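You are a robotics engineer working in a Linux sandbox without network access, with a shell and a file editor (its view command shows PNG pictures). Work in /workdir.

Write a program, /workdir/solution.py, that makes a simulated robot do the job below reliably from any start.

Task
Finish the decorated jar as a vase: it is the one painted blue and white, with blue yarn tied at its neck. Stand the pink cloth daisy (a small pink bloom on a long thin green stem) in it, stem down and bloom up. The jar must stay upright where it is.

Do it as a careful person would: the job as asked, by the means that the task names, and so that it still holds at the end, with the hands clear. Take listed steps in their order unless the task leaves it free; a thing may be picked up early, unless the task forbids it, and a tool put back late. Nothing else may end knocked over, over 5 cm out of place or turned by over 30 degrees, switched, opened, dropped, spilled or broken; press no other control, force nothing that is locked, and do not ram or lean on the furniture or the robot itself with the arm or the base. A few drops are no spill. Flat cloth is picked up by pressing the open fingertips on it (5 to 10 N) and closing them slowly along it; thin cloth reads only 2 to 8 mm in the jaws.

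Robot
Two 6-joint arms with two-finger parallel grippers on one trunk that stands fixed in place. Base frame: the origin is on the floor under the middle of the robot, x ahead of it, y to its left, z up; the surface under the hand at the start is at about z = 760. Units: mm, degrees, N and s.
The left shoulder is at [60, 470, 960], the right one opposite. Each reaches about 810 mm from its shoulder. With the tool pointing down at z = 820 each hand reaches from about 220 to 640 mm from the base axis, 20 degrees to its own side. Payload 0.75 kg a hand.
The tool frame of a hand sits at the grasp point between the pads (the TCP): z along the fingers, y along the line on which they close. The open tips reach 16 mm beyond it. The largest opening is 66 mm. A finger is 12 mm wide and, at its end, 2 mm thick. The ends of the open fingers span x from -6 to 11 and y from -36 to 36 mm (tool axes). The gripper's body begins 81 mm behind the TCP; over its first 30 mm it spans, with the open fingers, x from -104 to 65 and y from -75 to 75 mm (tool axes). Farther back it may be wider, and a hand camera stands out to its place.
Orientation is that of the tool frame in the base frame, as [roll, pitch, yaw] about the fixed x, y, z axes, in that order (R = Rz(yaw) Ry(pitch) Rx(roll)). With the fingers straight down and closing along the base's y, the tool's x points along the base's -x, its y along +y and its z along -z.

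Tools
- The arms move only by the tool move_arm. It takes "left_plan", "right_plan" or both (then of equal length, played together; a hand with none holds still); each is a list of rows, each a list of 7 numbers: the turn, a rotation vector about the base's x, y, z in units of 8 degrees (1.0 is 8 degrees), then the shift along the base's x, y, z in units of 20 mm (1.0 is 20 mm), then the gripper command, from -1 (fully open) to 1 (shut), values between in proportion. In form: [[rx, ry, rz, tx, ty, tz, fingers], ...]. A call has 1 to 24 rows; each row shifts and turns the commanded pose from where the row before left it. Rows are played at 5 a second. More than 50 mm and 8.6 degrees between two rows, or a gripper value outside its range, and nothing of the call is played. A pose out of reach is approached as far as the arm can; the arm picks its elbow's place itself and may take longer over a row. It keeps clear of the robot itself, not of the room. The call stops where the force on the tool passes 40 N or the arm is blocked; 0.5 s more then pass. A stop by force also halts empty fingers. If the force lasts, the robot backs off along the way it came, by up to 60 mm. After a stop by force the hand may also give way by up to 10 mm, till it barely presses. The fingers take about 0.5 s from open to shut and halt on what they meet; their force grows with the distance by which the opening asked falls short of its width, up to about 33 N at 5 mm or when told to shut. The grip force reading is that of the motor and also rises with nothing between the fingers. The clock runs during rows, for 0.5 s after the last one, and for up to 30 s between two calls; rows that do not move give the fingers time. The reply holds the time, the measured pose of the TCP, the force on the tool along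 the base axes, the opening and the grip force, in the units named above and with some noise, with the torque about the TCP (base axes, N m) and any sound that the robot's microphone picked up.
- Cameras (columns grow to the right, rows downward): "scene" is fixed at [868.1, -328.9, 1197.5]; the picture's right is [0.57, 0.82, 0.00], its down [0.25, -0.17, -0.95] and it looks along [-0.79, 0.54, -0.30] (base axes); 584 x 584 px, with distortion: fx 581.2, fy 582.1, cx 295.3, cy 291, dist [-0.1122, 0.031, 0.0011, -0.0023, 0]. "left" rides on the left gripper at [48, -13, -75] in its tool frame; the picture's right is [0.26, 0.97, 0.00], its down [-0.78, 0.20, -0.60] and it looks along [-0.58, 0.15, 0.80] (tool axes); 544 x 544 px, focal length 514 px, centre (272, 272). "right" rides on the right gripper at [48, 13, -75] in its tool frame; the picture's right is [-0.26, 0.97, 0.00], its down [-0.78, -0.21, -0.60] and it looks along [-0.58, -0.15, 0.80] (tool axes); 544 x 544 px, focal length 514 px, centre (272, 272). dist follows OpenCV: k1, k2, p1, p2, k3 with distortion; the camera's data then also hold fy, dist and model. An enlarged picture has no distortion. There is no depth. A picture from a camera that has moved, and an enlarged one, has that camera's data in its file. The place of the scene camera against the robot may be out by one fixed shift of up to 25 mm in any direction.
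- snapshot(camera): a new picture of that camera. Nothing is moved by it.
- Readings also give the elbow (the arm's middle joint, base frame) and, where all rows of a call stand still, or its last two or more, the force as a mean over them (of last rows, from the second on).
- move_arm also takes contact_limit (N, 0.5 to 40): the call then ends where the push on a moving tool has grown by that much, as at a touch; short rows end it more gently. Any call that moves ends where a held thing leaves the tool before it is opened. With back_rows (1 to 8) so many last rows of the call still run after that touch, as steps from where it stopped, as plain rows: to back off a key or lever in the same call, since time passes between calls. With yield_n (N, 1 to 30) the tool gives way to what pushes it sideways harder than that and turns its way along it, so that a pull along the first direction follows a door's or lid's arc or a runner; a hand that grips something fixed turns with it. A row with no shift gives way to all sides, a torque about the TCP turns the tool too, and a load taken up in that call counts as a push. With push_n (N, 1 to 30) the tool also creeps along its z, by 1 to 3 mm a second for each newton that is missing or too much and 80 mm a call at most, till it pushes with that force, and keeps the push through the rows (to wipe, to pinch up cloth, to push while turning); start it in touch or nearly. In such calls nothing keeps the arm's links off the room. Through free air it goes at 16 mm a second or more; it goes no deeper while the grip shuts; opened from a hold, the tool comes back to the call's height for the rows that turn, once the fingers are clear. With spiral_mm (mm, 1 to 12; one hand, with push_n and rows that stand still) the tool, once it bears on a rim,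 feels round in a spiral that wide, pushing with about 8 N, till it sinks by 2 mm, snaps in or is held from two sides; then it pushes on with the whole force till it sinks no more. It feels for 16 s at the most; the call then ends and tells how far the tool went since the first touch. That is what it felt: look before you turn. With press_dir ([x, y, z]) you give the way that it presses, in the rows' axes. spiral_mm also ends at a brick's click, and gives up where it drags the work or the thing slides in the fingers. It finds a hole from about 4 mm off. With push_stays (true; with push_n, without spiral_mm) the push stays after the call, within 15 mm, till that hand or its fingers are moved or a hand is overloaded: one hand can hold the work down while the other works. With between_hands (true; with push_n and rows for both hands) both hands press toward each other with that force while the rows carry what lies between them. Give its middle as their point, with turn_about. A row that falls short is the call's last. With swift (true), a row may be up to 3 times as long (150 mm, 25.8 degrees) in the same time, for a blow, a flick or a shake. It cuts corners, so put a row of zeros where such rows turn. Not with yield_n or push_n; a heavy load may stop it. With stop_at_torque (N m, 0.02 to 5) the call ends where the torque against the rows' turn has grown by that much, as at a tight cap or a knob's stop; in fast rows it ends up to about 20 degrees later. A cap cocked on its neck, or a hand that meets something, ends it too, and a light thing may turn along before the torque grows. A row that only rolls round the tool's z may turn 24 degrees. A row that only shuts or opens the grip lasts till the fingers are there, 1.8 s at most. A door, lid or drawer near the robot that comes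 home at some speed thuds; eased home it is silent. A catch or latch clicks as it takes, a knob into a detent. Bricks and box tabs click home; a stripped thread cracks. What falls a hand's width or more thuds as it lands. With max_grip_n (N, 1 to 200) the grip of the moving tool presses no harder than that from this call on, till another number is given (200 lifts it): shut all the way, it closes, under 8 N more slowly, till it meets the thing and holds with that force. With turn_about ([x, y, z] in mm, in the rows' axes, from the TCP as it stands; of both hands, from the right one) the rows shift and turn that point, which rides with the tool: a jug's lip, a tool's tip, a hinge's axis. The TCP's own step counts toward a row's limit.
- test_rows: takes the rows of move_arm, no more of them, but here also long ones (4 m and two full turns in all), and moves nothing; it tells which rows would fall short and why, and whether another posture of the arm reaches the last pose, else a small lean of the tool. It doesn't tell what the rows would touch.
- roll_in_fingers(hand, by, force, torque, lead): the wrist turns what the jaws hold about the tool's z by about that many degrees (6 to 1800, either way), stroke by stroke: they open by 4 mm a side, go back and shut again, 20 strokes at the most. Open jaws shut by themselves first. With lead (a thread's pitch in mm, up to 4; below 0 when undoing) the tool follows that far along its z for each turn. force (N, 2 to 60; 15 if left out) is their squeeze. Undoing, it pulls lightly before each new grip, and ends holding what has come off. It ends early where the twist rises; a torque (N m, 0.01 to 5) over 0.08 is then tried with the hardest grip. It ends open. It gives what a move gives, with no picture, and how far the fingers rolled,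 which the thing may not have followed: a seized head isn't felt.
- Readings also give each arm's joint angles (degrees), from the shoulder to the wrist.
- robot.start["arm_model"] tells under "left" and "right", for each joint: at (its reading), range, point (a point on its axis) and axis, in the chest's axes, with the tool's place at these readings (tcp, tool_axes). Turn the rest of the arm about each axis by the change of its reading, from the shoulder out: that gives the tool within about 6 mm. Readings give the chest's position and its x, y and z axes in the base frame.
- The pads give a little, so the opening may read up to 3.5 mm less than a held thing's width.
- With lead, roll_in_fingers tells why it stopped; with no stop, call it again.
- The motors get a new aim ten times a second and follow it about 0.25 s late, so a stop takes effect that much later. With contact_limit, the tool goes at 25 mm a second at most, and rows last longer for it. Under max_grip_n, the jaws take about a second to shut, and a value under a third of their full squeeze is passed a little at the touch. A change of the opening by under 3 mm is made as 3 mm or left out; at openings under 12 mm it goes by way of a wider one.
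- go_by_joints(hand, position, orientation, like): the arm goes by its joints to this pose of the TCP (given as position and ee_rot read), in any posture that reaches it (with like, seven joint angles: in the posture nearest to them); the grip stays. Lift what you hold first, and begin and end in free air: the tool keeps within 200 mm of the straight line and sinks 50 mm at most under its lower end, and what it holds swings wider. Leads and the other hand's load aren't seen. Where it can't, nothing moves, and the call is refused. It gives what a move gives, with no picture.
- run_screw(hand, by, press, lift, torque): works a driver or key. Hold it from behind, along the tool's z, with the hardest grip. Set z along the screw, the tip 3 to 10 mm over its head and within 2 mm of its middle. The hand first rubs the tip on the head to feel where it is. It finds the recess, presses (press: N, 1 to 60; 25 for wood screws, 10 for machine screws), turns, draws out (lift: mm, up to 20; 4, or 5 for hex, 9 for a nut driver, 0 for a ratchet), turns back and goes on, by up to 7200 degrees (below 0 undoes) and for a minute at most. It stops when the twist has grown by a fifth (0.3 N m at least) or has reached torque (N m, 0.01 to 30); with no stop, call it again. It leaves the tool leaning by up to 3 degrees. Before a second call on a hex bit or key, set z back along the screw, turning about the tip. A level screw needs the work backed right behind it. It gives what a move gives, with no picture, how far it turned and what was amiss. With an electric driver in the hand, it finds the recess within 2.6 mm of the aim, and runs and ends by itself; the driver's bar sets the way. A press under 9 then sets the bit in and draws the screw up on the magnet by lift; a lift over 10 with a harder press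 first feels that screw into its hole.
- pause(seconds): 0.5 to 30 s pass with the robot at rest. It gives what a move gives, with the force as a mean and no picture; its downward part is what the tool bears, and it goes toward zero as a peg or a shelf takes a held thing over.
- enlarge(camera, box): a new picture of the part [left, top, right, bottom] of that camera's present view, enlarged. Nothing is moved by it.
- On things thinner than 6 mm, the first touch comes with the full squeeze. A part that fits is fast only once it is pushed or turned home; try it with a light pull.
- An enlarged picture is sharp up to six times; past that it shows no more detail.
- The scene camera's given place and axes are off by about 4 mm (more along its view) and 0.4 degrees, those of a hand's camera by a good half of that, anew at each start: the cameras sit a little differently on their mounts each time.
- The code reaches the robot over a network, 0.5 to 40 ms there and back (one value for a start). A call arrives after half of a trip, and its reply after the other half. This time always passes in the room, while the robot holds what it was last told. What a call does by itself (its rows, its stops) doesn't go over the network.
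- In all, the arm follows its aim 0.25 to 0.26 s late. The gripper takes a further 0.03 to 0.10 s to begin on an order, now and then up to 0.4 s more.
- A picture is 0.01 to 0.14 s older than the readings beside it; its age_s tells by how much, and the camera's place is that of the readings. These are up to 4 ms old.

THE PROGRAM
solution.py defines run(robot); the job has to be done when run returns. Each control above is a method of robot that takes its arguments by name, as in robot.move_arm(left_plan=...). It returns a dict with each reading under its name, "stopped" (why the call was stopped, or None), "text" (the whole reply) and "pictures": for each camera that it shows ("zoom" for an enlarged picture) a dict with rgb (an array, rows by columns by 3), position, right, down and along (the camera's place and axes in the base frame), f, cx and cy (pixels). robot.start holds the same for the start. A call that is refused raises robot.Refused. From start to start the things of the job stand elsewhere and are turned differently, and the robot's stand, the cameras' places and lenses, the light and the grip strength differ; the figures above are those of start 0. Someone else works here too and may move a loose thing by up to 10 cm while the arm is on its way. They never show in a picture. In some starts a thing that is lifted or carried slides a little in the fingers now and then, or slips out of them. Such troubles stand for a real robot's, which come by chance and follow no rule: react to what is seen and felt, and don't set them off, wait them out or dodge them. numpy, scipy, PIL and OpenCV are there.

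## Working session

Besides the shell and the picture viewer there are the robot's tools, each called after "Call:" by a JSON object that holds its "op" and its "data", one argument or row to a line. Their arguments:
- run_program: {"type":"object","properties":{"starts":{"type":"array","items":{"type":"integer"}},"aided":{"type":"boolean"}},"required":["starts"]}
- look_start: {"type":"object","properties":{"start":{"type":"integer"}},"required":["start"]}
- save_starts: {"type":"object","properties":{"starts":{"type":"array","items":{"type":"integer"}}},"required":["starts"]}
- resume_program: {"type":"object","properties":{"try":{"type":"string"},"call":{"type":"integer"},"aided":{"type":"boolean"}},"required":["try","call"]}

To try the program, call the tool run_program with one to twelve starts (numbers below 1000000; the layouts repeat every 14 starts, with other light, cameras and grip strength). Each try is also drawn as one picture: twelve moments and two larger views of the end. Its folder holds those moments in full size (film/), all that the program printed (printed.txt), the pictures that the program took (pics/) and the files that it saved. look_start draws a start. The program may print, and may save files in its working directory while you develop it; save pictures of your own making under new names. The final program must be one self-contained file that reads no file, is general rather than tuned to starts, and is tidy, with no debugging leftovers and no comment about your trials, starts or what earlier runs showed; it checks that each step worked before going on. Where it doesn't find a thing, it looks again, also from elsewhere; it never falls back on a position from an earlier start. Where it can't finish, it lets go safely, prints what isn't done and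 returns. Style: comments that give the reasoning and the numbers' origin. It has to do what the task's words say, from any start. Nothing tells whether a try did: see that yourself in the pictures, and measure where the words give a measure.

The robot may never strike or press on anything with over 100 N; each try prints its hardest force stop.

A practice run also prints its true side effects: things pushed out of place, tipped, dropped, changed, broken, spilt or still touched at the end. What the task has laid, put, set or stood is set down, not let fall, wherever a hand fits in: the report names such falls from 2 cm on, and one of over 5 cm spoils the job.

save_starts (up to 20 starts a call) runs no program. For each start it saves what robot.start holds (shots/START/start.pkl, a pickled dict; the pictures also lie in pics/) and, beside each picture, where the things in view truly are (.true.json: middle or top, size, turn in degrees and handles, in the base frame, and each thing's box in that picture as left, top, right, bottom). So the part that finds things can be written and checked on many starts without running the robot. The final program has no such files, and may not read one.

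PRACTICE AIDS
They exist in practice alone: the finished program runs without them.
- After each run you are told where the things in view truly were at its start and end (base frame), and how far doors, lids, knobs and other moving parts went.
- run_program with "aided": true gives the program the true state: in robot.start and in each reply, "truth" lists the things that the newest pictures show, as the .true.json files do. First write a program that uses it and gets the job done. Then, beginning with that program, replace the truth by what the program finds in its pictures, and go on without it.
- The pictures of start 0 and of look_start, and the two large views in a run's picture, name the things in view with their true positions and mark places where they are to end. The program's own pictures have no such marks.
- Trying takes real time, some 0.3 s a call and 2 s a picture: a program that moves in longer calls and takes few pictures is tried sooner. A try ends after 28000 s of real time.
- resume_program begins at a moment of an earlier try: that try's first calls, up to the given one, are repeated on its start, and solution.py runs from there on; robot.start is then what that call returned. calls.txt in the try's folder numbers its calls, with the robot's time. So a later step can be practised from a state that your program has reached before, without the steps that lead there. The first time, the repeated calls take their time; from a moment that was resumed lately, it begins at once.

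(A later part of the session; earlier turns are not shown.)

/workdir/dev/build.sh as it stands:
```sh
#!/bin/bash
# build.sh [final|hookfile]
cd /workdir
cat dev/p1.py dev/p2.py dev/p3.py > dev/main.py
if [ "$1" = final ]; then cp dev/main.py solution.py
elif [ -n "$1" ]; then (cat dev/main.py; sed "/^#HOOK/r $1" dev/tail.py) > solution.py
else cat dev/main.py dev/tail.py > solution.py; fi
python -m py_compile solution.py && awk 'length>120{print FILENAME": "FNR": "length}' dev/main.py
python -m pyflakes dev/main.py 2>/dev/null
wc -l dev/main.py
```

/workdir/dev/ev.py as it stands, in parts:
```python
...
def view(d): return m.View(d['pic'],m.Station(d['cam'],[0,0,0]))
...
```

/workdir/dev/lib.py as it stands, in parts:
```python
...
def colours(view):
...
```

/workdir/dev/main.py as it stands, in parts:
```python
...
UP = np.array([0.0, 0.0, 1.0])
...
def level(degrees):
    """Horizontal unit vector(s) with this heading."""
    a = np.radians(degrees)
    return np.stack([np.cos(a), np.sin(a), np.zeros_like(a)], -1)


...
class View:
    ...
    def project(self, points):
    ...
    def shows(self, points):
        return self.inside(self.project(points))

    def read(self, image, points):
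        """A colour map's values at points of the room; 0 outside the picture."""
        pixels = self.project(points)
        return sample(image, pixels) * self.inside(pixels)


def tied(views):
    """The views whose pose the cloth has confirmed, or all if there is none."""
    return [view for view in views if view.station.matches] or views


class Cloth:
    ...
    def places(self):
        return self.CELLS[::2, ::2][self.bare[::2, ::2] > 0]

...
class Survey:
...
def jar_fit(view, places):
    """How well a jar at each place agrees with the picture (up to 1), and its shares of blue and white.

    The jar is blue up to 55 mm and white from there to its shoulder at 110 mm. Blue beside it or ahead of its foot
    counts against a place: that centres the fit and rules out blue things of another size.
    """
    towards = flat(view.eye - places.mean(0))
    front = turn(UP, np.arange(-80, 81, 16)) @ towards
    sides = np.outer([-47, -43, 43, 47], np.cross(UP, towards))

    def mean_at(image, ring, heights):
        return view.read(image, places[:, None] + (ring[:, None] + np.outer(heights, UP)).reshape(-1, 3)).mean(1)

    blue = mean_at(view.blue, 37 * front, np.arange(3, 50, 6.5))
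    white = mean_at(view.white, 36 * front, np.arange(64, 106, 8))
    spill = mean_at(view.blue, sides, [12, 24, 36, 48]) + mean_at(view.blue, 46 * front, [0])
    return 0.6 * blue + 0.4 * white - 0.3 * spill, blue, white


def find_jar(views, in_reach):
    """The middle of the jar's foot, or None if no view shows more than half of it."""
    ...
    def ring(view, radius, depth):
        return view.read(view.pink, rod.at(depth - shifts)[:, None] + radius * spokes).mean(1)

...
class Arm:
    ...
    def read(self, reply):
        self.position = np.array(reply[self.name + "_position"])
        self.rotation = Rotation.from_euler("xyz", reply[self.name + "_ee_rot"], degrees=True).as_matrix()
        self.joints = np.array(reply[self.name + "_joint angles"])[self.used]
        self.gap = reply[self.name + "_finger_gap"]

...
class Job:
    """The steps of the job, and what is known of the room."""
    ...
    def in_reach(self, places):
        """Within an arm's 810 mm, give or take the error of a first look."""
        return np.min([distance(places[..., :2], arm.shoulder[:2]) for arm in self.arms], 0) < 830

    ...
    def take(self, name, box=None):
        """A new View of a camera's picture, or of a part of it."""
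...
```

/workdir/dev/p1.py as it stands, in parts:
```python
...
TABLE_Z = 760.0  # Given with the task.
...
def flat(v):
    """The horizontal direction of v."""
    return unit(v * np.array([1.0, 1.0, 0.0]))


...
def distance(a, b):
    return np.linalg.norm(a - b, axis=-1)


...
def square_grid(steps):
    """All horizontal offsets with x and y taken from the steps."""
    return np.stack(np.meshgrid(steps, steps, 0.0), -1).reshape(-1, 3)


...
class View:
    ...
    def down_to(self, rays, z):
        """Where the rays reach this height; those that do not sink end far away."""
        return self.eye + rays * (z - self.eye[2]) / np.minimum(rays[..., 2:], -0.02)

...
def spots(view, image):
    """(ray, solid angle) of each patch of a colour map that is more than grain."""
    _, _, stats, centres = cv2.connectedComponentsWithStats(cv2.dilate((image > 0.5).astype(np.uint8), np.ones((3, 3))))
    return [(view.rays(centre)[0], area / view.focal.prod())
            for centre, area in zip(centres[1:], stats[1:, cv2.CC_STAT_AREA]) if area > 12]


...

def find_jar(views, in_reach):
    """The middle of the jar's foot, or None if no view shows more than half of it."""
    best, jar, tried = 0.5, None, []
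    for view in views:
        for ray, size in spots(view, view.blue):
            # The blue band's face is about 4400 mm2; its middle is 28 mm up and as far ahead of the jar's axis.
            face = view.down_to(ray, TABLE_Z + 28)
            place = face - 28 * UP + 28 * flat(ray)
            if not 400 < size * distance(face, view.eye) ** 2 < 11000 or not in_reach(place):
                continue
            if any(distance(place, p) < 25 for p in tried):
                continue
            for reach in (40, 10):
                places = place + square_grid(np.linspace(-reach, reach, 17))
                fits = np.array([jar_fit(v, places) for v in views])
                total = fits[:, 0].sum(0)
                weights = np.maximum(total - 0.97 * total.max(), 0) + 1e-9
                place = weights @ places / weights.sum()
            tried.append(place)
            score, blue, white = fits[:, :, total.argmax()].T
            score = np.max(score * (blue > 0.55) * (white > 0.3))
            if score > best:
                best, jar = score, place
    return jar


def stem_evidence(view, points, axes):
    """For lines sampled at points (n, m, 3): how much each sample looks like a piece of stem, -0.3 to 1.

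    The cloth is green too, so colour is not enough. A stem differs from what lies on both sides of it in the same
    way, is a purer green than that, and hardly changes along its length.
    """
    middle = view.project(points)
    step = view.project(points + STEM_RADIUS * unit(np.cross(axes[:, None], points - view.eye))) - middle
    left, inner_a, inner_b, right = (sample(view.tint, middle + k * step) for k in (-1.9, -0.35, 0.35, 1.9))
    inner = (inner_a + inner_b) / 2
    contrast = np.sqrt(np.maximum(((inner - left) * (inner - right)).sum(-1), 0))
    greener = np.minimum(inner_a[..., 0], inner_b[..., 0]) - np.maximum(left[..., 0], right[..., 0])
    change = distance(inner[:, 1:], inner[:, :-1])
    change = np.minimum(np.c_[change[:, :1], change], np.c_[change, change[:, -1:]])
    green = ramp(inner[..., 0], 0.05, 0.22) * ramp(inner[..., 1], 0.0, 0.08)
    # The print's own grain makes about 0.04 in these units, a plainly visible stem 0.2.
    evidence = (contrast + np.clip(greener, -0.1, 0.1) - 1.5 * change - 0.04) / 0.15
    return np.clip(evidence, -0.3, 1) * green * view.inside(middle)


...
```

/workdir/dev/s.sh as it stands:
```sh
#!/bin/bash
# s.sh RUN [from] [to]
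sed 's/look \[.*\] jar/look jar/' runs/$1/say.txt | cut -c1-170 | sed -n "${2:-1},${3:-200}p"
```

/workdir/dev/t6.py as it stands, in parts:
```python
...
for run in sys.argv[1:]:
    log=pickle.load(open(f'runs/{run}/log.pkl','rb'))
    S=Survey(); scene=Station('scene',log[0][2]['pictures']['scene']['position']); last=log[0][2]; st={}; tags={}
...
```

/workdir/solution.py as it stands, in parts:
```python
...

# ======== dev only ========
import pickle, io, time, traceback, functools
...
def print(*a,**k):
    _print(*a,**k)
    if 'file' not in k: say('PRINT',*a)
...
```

View /workdir/runs/009_start21/film.png

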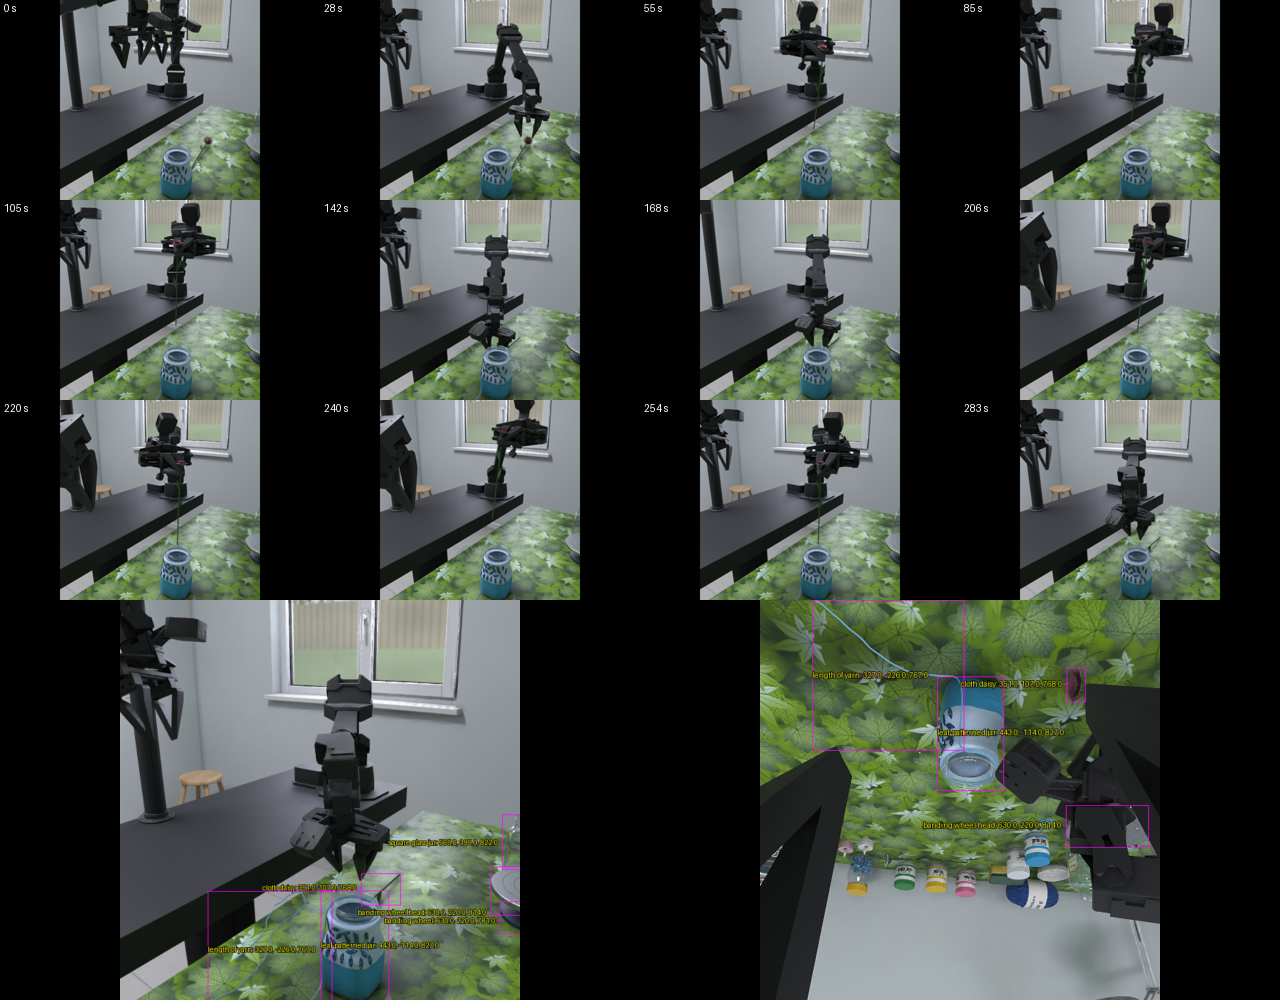

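```bash
cd /workdir && cat > dev/replay.py <<'EOF'
import pickle, types, sys, numpy as np
np.set_printoptions(precision=1, suppress=True, linewidth=200)
class End(BaseException): pass
class Fake:
    class Refused(Exception): pass
    def __init__(s, log): s.log=log; s.i=0; s.start=log[0][2]
    def __getattr__(s,name):
        def f(**kw):
            s.i+=1
            if s.i>=len(s.log) or s.log[s.i][0]!=name: raise End()
            return s.log[s.i][2]
        return f
def load(path):
    m=types.ModuleType('m'); src=open(path).read().split('# ======== dev only')[0]; exec(src,m.__dict__); return m
def replay(run, patch):
    m=load(f'runs/{run}/solution.py'); r=Fake(pickle.load(open(f'runs/{run}/log.pkl','rb'))); m.print=lambda *a:None
    patch(m,r)
    try: m.run(r)
    except End: pass
EOF
python - <<'EOF'
p=open('dev/p1.py').read()
p=p.replace('''    counts against a place: that centres the fit and rules out blue things of another size.
    """''','''    counts against a place: that centres the fit and rules out blue things of another size. What the picture cuts
    off lowers the fit of all places alike, or it would pull the jar into the picture.
    """''')
p=p.replace('''        return view.read(image, places[:, None] + (ring[:, None] + np.outer(heights, UP)).reshape(-1, 3)).mean(1)
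''','''        points = places[:, None] + (ring[:, None] + np.outer(heights, UP)).reshape(-1, 3)
        shown = view.shows(points)
        return view.read(image, points).sum(1) / np.maximum(shown.sum(1), 1) * shown.mean()
''')
open('dev/p1.py','w').write(p)
EOF
dev/build.sh; cat > dev/e_jar.py <<'EOF'
import sys; sys.path.insert(0,'dev')
from replay import *
new=load('dev/main.py')
for run in sys.argv[1:]:
    rec=[]
    def patch(m,r):
        old=m.find_jar
        def f(views,ir):
            o=old(views,ir); n=new.find_jar(views,ir); rec.append((r.i,o,n)); 
            if r.i>140: raise End()
            return o
        m.find_jar=f
    replay(run,patch)
    print(run)
    for k in (1,2):
        a=np.array([x[k][:2] for x in rec if x[k] is not None]); med=np.median(a,0)
        print('  ','old' if k==1 else 'new',med,' '.join('--' if x[k] is None else '%.0f'%np.linalg.norm(x[k][:2]-med) for x in rec))
EOF
python dev/e_jar.py 009_start21 009_start22 009_start23 009_start24 009_start25 009_start27 009_start28 009_start29 009_start30 009_start31 009_start32 009_start68
```

```text
1389 dev/main.py
009_start21
   old [ 446.2 -108.6] -- -- 2 2 1 1
   new [ 447.4 -110.3] -- -- 4 3 3 3
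009_start22
   old [489.8 -51.2] 5 0 -- -- -- 2 4 1 0 0 0
   new [489.8 -51. ] 5 1 -- -- -- 2 1 1 0 0 0
009_start23
   old [460.5 -28.5] 3 3 3 3 6 3 2 0 0 1 1 0
   new [459.9 -28.5] 2 3 2 3 6 3 3 1 1 1 0 1
009_start24
   old [474.7 -82. ] 2 2 2 1 2 0 0 0 0 0 0
   new [474.6 -82.2] 2 2 1 1 1 0 0 0 0 0 0
009_start25
   old [504.2 -91.9] 2 1 5 1 3 0 0 0 1 1 0
   new [504.3 -91.7] 3 1 6 2 2 0 0 0 1 1 0
009_start27
   old [ 478.1 -324.1] 3 6 6 5 5 2 1 1 1 3 1
   new [ 479.3 -324. ] 4 5 5 5 4 1 0 0 1 1 1
009_start28
   old [405.7 -69. ] 5 5 1 0 0 1 2 -- 3
   new [405.4 -69.4] 4 2 0 0 0 0 1 -- 1
009_start29
   old [535.7 -86.5] 0 1 1 1 2 0 1 1 0 0 0
   new [535.5 -86.3] 1 1 1 1 2 0 0 0 1 0 1
009_start30
   old [  20.7 -931.1] 9 3 5 4 3 3 7 3 6 3 3 3 0 0
   new [  21.  -931.1] 9 3 4 3 3 3 2 2 6 3 2 4 1 0
009_start31
   old [544.1  76.2] 4 1 4 4 4 0 0 0 1 1 2
   new [544.2  77.2] 4 2 3 3 3 1 0 0 1 2 2
009_start32
   old [408.8 -41.9] 4 2 -- -- -- 1 0 0 0 0 0 1
   new [408.4 -41.9] 4 1 -- -- -- 1 0 0 0 0 0 0
009_start68
   old [466.8 -85.2] 3 1 1 0 1 3 1 4 4 4 0 1 1 1 0 0
   new [467.  -85.8] 3 1 0 0 2 3 1 8 8 8 0 1 1 1 0 0
```

```bash
cd /workdir && cat >> dev/replay.py <<'EOF'
def looks(m, run):
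    """Yields (index, job, views, tag) for each look in a log, with module m's vision."""
    log=pickle.load(open(f'runs/{run}/log.pkl','rb')); r=Fake(log); job=m.Job(r); views=[]; inlook=False
    for i,(name,kw,out,tag) in enumerate(log):
        if i==0: continue
        if name in('snapshot','enlarge'):
            if inlook:
                r.i=i-1; views.append(job.take(kw['camera'],kw.get('box'))); last=tag
            continue
        if views: yield i-1,job,views,last
        views=[]; inlook=name=='pause'
        for arm in job.arms:
            if name=='pause' or arm.name+'_plan' in kw: arm.read(out)
            if arm.name+'_plan' in kw: arm.moved=True
    if views: yield len(log)-1,job,views,last
EOF
cat > dev/e_jar.py <<'EOF'
import sys; sys.path.insert(0,'dev')
from replay import *
new=load('dev/main.py')
for run in sys.argv[1:]:
    old=load(f'runs/{run}/solution.py'); rec=[]
    for i,job,views,tag in looks(new,run):
        v=new.tied(views); rec.append((i,old.find_jar(v,job.in_reach),new.find_jar(v,job.in_reach)))
        if i>140: break
    print(run)
    for k in (1,2):
        a=np.array([x[k][:2] for x in rec if x[k] is not None]); med=np.median(a,0)
        print('  ','old' if k==1 else 'new',med,' '.join('--' if x[k] is None else '%.0f'%np.linalg.norm(x[k][:2]-med) for x in rec))
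EOF
python dev/e_jar.py 009_start21 009_start28 009_start68 009_start30
```

```text
009_start21
   old [ 444.4 -108.5] -- -- 2 2 3 3 2 -- 1 1 4 6 23 -- 1 2 5 22 -- 1
   new [ 443.8 -108.5] -- -- 3 2 7 7 6 -- 1 1 4 6 -- -- 1 1 5 23 -- 1
009_start28
   old [405.4 -69. ] 4 5 0 1 0 0 3 -- 3 -- 0 1 0 0 0 0
   new [405.3 -69.2] 4 2 0 0 0 0 1 -- 1 -- 0 0 0 0 0 0
009_start68
   old [466.7 -84.9] 3 1 3 0 1 3 1 4 4 4 1 0 0 0 0 0
   new [467.  -85.5] 3 1 1 1 2 3 1 8 8 8 0 1 1 0 1 0
009_start30
   old [  20.7 -931.1] 12 3 5 4 3 3 7 3 6 3 3 3 0 0
   new [  21.  -931.1] 11 3 4 3 3 3 2 2 6 3 2 4 1 0
```

```bash
cd /workdir && cat > dev/v_jar.py <<'EOF'
import sys; sys.path.insert(0,'dev')
from replay import *
import cv2
m=load('dev/main.py'); run=sys.argv[1]; want=int(sys.argv[2]); jar=np.array([float(sys.argv[3]),float(sys.argv[4]),760])
for i,job,views,tag in looks(m,run):
    if i>=want: break
tiles=[]
for v in views:
    rgb=(np.exp(v.log)-8).clip(0,255).astype(np.uint8).copy(); mp=(np.dstack([v.white,v.white,np.maximum(v.white,v.blue)])*255).astype(np.uint8).copy()
    for im in (rgb,mp):
        for h in (0,55,110):
            for p in v.project(jar+40*m.level(np.arange(0,360,10.))+h*m.UP): cv2.circle(im,tuple(int(x) for x in p),1,(255,0,0),-1)
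    print(v.station.name,v.station.matches,[round(float(x[0]),2) for x in m.jar_fit(v,jar[None])])
    tiles.append(np.vstack([cv2.resize(rgb,(380,380)),cv2.resize(mp,(380,380))]))
cv2.imwrite('tmp/a.png',np.hstack(tiles)[...,::-1])
EOF
python dev/v_jar.py 009_start21 133 444 -108.5
```

```text
scene 702 [0.76, 0.98, 0.76]
right 254 [0.88, 0.91, 0.92]
scene 702 [0.55, 0.68, 0.67]
right 254 [0.77, 0.76, 0.88]
left 0 [0.0, 0.0, 0.0]
```

View /workdir/tmp/a.png

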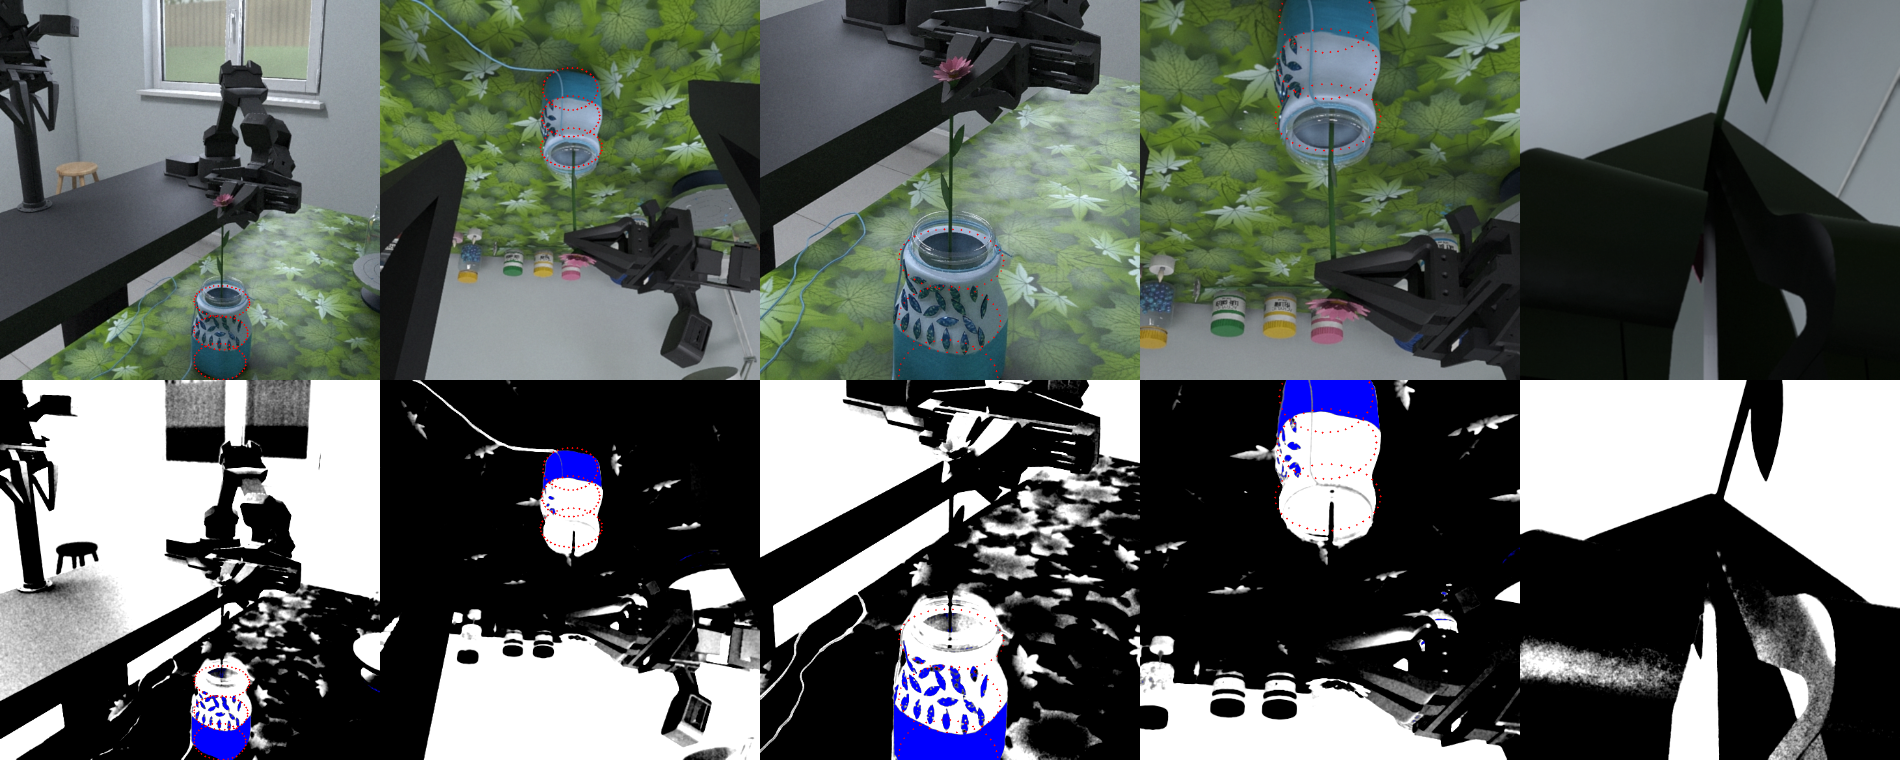

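```bash
cd /workdir && python - <<'EOF'
p=open('dev/p1.py').read()
old=p[p.index("def find_jar(views, in_reach):"):p.index("def stem_evidence(")]
new='''def climb_to_jar(views, place):
    """The place near this one where a jar fits all views best, and its fit in the best view that shows both colours."""
    # Two wide passes, since the blue leaves on the white part can put the first guess far out, then a fine one.
    for reach in (50, 30, 10):
        places = place + square_grid(np.linspace(-reach, reach, 17))
        fits = np.array([jar_fit(view, places) for view in views])
        total = fits[:, 0].sum(0)
        weights = np.maximum(total - 0.97 * total.max(), 0) + 1e-9
        place = weights @ places / weights.sum()
    score, blue, white = fits[:, :, total.argmax()].T
    return np.max(score * (blue > 0.55) * (white > 0.3)), place


def find_jar(views, in_reach):
    """The middle of the jar's foot, or None if no view shows more than half of it."""
    guesses = []
    for view in views:
        for ray, size in spots(view, view.blue):
            # The blue band's face is about 4400 mm2; its middle is 28 mm up and as far ahead of the jar's axis.
            face = view.down_to(ray, TABLE_Z + 28)
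            place = face - 28 * UP + 28 * flat(ray)
            if 400 < size * distance(face, view.eye) ** 2 < 11000 and in_reach(place):
                if all(distance(place, guess) > 20 for guess in guesses):
                    guesses.append(place)
    return max([(0.5, None)] + [climb_to_jar(views, guess) for guess in guesses], key=lambda found: found[0])[1]


'''
p=p.replace(old,new)
open('dev/p1.py','w').write(p)
EOF
dev/build.sh; python dev/e_jar.py 009_start21 009_start28 009_start68 009_start30 009_start22 009_start32 009_start27
```

```text
1390 dev/main.py
009_start21
   old [ 444.4 -108.5] -- -- 2 2 3 3 2 -- 1 1 4 6 23 -- 1 2 5 22 -- 1
   new [ 444.7 -108.4] 1 2 2 2 4 5 4 0 1 0 0 0 1 0 2 0 1 1 0 1
009_start28
   old [405.4 -69. ] 4 5 0 1 0 0 3 -- 3 -- 0 1 0 0 0 0
   new [405.3 -69.2] 4 2 0 1 0 0 1 -- 1 -- 0 0 0 0 0 0
009_start68
   old [466.7 -84.9] 3 1 3 0 1 3 1 4 4 4 1 0 0 0 0 0
   new [466.9 -85.6] 3 2 1 0 2 3 1 8 8 8 0 1 1 1 0 0
009_start30
   old [  20.7 -931.1] 12 3 5 4 3 3 7 3 6 3 3 3 0 0
   new [  20.9 -929.7] 10 3 5 4 4 4 1 1 1 1 1 2 3 2
009_start22
   old [489.8 -51.2] 5 0 -- -- -- 2 4 1 0 0 0
   new [489.8 -51. ] 5 1 -- -- -- 2 1 1 0 0 0
009_start32
   old [408.8 -41.9] 3 2 -- -- -- 1 0 0 0 0 0 1
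   new [408.4 -42. ] 3 1 -- -- -- 1 0 0 0 0 0 0
009_start27
   old [ 478.1 -324.1] 2 6 6 5 5 2 1 1 1 3 1
   new [ 479.  -324.2] 3 4 5 5 4 1 0 0 1 1 1
```

```bash
cd /workdir && dev/s.sh 009_start21 135 400 | grep -v "traces\|bloom\|holds\|settle" | sed -n 10,75p
```

```text
[199 145s]    resting left 41 [[367.8  -0.7 779.8]  [351.6 212.9 762. ]] 
[200 145s]    resting right 86 [[367.5   2.2 779.8]  [348.6 215.6 762. ]] 
[200 145s] spot [[367.5   2.2 779.8]  [348.6 215.6 762. ]] 
[205 147s] look jar [ 438.5 -108.7  760. ] 
[205 147s]     stands_in False [-70.7 113.3  22.3] 
[206 151s] aim right True [ 11.7 -26.6 106.   17.8  86.3 -61.7] 
[211 152s] look jar [ 446.3 -109.7  760. ] 
[211 152s]     stands_in False [-78.4 114.3  22.3] 
[211 152s]     stands_in False [-77.9 113.9  21.7] 
[211 152s]     stands_in False [-77.2 115.4  20.3] 
[212 155s] aim right True [  1.3 -13.7  95.2  22.5  91.1 -86.5] 
[217 156s] look jar [ 445.8 -111.   760. ] 
[217 156s]     stands_in False [-78.  115.6  22.3] 
[217 156s]     stands_in False [-77.4 115.2  21.7] 
[217 156s]     stands_in False [-77.1 115.1  21.5] 
[217 156s]     stands_in False [-76.8 116.7  20.3] 
[217 156s]     stands_in False [-76.4 117.   20. ] 
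[217 156s] stands False 
[217 156s] plan (43, 'left', (32, -1, 5, 0), 280) cpu 0.3 
[218 160s] aim right True [ 37.4 -38.2 115.5   2.9  77.9 -22.8] 
[225 162s] look jar [ 443.4 -110.3  760. ] 
[225 162s]   lying moved [ 0.9 -1.8 -1.8] height [15.4  1.6] 
[231 168s] look jar [ 444.3 -110.8  760. ] 
[231 168s]   lying moved [ 0.8 -0.9 -0.5] height [14.9  1. ] 
[236 171s] look jar [ 446.6 -108.7  760. ] 
[236 171s]   lying moved [ 1.4 -1.9 -2.4] height [12.5 -0.1] 
[238 175s] fingers 0.4 gap 19.5 at [366.   22.2 793.9] 
[241 179s] fingers 1.0 gap 1.3 at [367.1  24.3 777.5] 
[246 183s] look jar [ 446.5 -108.4  760. ] 
[250 184s] look jar None 
[256 192s] look jar None 
[257 196s] aim right True [ 87.6  23.8  49.9 -26.9 111.1  78.9] 
[261 197s] look jar None 
[263 205s] aim right True [  -2.4    7.    73.7   25.4  100.6 -102.1] 
[266 206s] look jar None 
[266 206s] PRINT Trouble: the held stem and the jar were not seen from two sides 
[270 208s] look jar [ 445.1 -110.   760. ] 
[275 214s] look jar [ 445.  -110.1  760. ] 
[275 214s]   held tip [ 16.9  -4.  197.5] moved [[ -8.2   6.6 -11.6]  [ 14.5  -6.7  -9.6]] tilt 8.0 swing 7 rimgap 44 
[284 220s] look jar [ 444.6 -109.6  760. ] 
[284 220s]   held tip [  2.7  -4.4 160.8] moved [[-2.   5.1  0.1]  [ 1.8 -3.9  0.3]] tilt 2.6 swing 9 rimgap 46 
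[293 225s] look jar [ 443.9 -103.8  760. ] 
[293 225s]   held tip [ -2.6  -4.2 104.7] moved [[ 2.4 -0.9 -1.3]  [-1.3  1.4 -1.2]] tilt 1.6 swing 8 rimgap 45 
[301 230s] look jar [443.7 -90.6 760. ] 
[301 230s]   held tip [-2.7 -7.  51. ] moved [[ 4.2  0.3 -2.3]  [-3.4  6.1 -2.2]] tilt 2.4 swing 6 rimgap 41 
[302 230s] PRINT Trouble: the stem is not in the middle of the mouth 
[307 234s] look jar [ 444.9 -110.   760. ] 
[312 240s] look jar None 
[313 245s] aim right True [ 86.5 -15.7  99.5 -24.3  90.1  54.3] 
[317 246s] look jar [ 444.8 -108.   760. ] 
[317 246s]   held tip [ -7.3 -17.1 236.3] moved [[ -2.2  15.3  15.4]  [  1.7 -13.2  17.9]] tilt 9.2 swing 13 rimgap 52 
[324 250s] look jar [ 444.1 -108.1  760. ] 
[324 250s]   held tip [  1.4   3.3 176.1] moved [[ 2.9 -3.  -6.5]  [-1.1  1.9 -6.3]] tilt 2.6 swing 12 rimgap 50 
[332 254s] look jar [ 443.4 -108.6  760. ] 
[332 254s]   held tip [  3.7   0.5 159.1] moved [[ 2.2  1.5 -0.3]  [ 2.9  0.5 -0.3]] tilt 0.3 swing 12 rimgap 50 
[340 259s] look jar [ 439.5 -108.6  760. ] 
[340 259s]   held tip [  3.4   3.8 119.3] moved [[ 1.9 -0.5 -0.8]  [ 1.7  3.6 -0.8]] tilt 0.5 swing 11 rimgap 49 
[348 263s] look jar [429.4 -93.  760. ] 
[348 263s]   held tip [ 9.9 -9.1 51.3] moved [[ 2.6 -0.7 -2.6]  [ 0.   6.2 -2.4]] tilt 1.9 swing 9 rimgap 46 
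[349 263s] PRINT Trouble: the stem is not in the middle of the mouth 
[354 273s] look jar None 
[359 281s] fingers -0.3 gap 43.3 at [350.4  24.1 786.7] 
[360 283s] PUT DOWN 
[360 283s] PRINT Not done: the daisy was not seen standing in the jar. 
```

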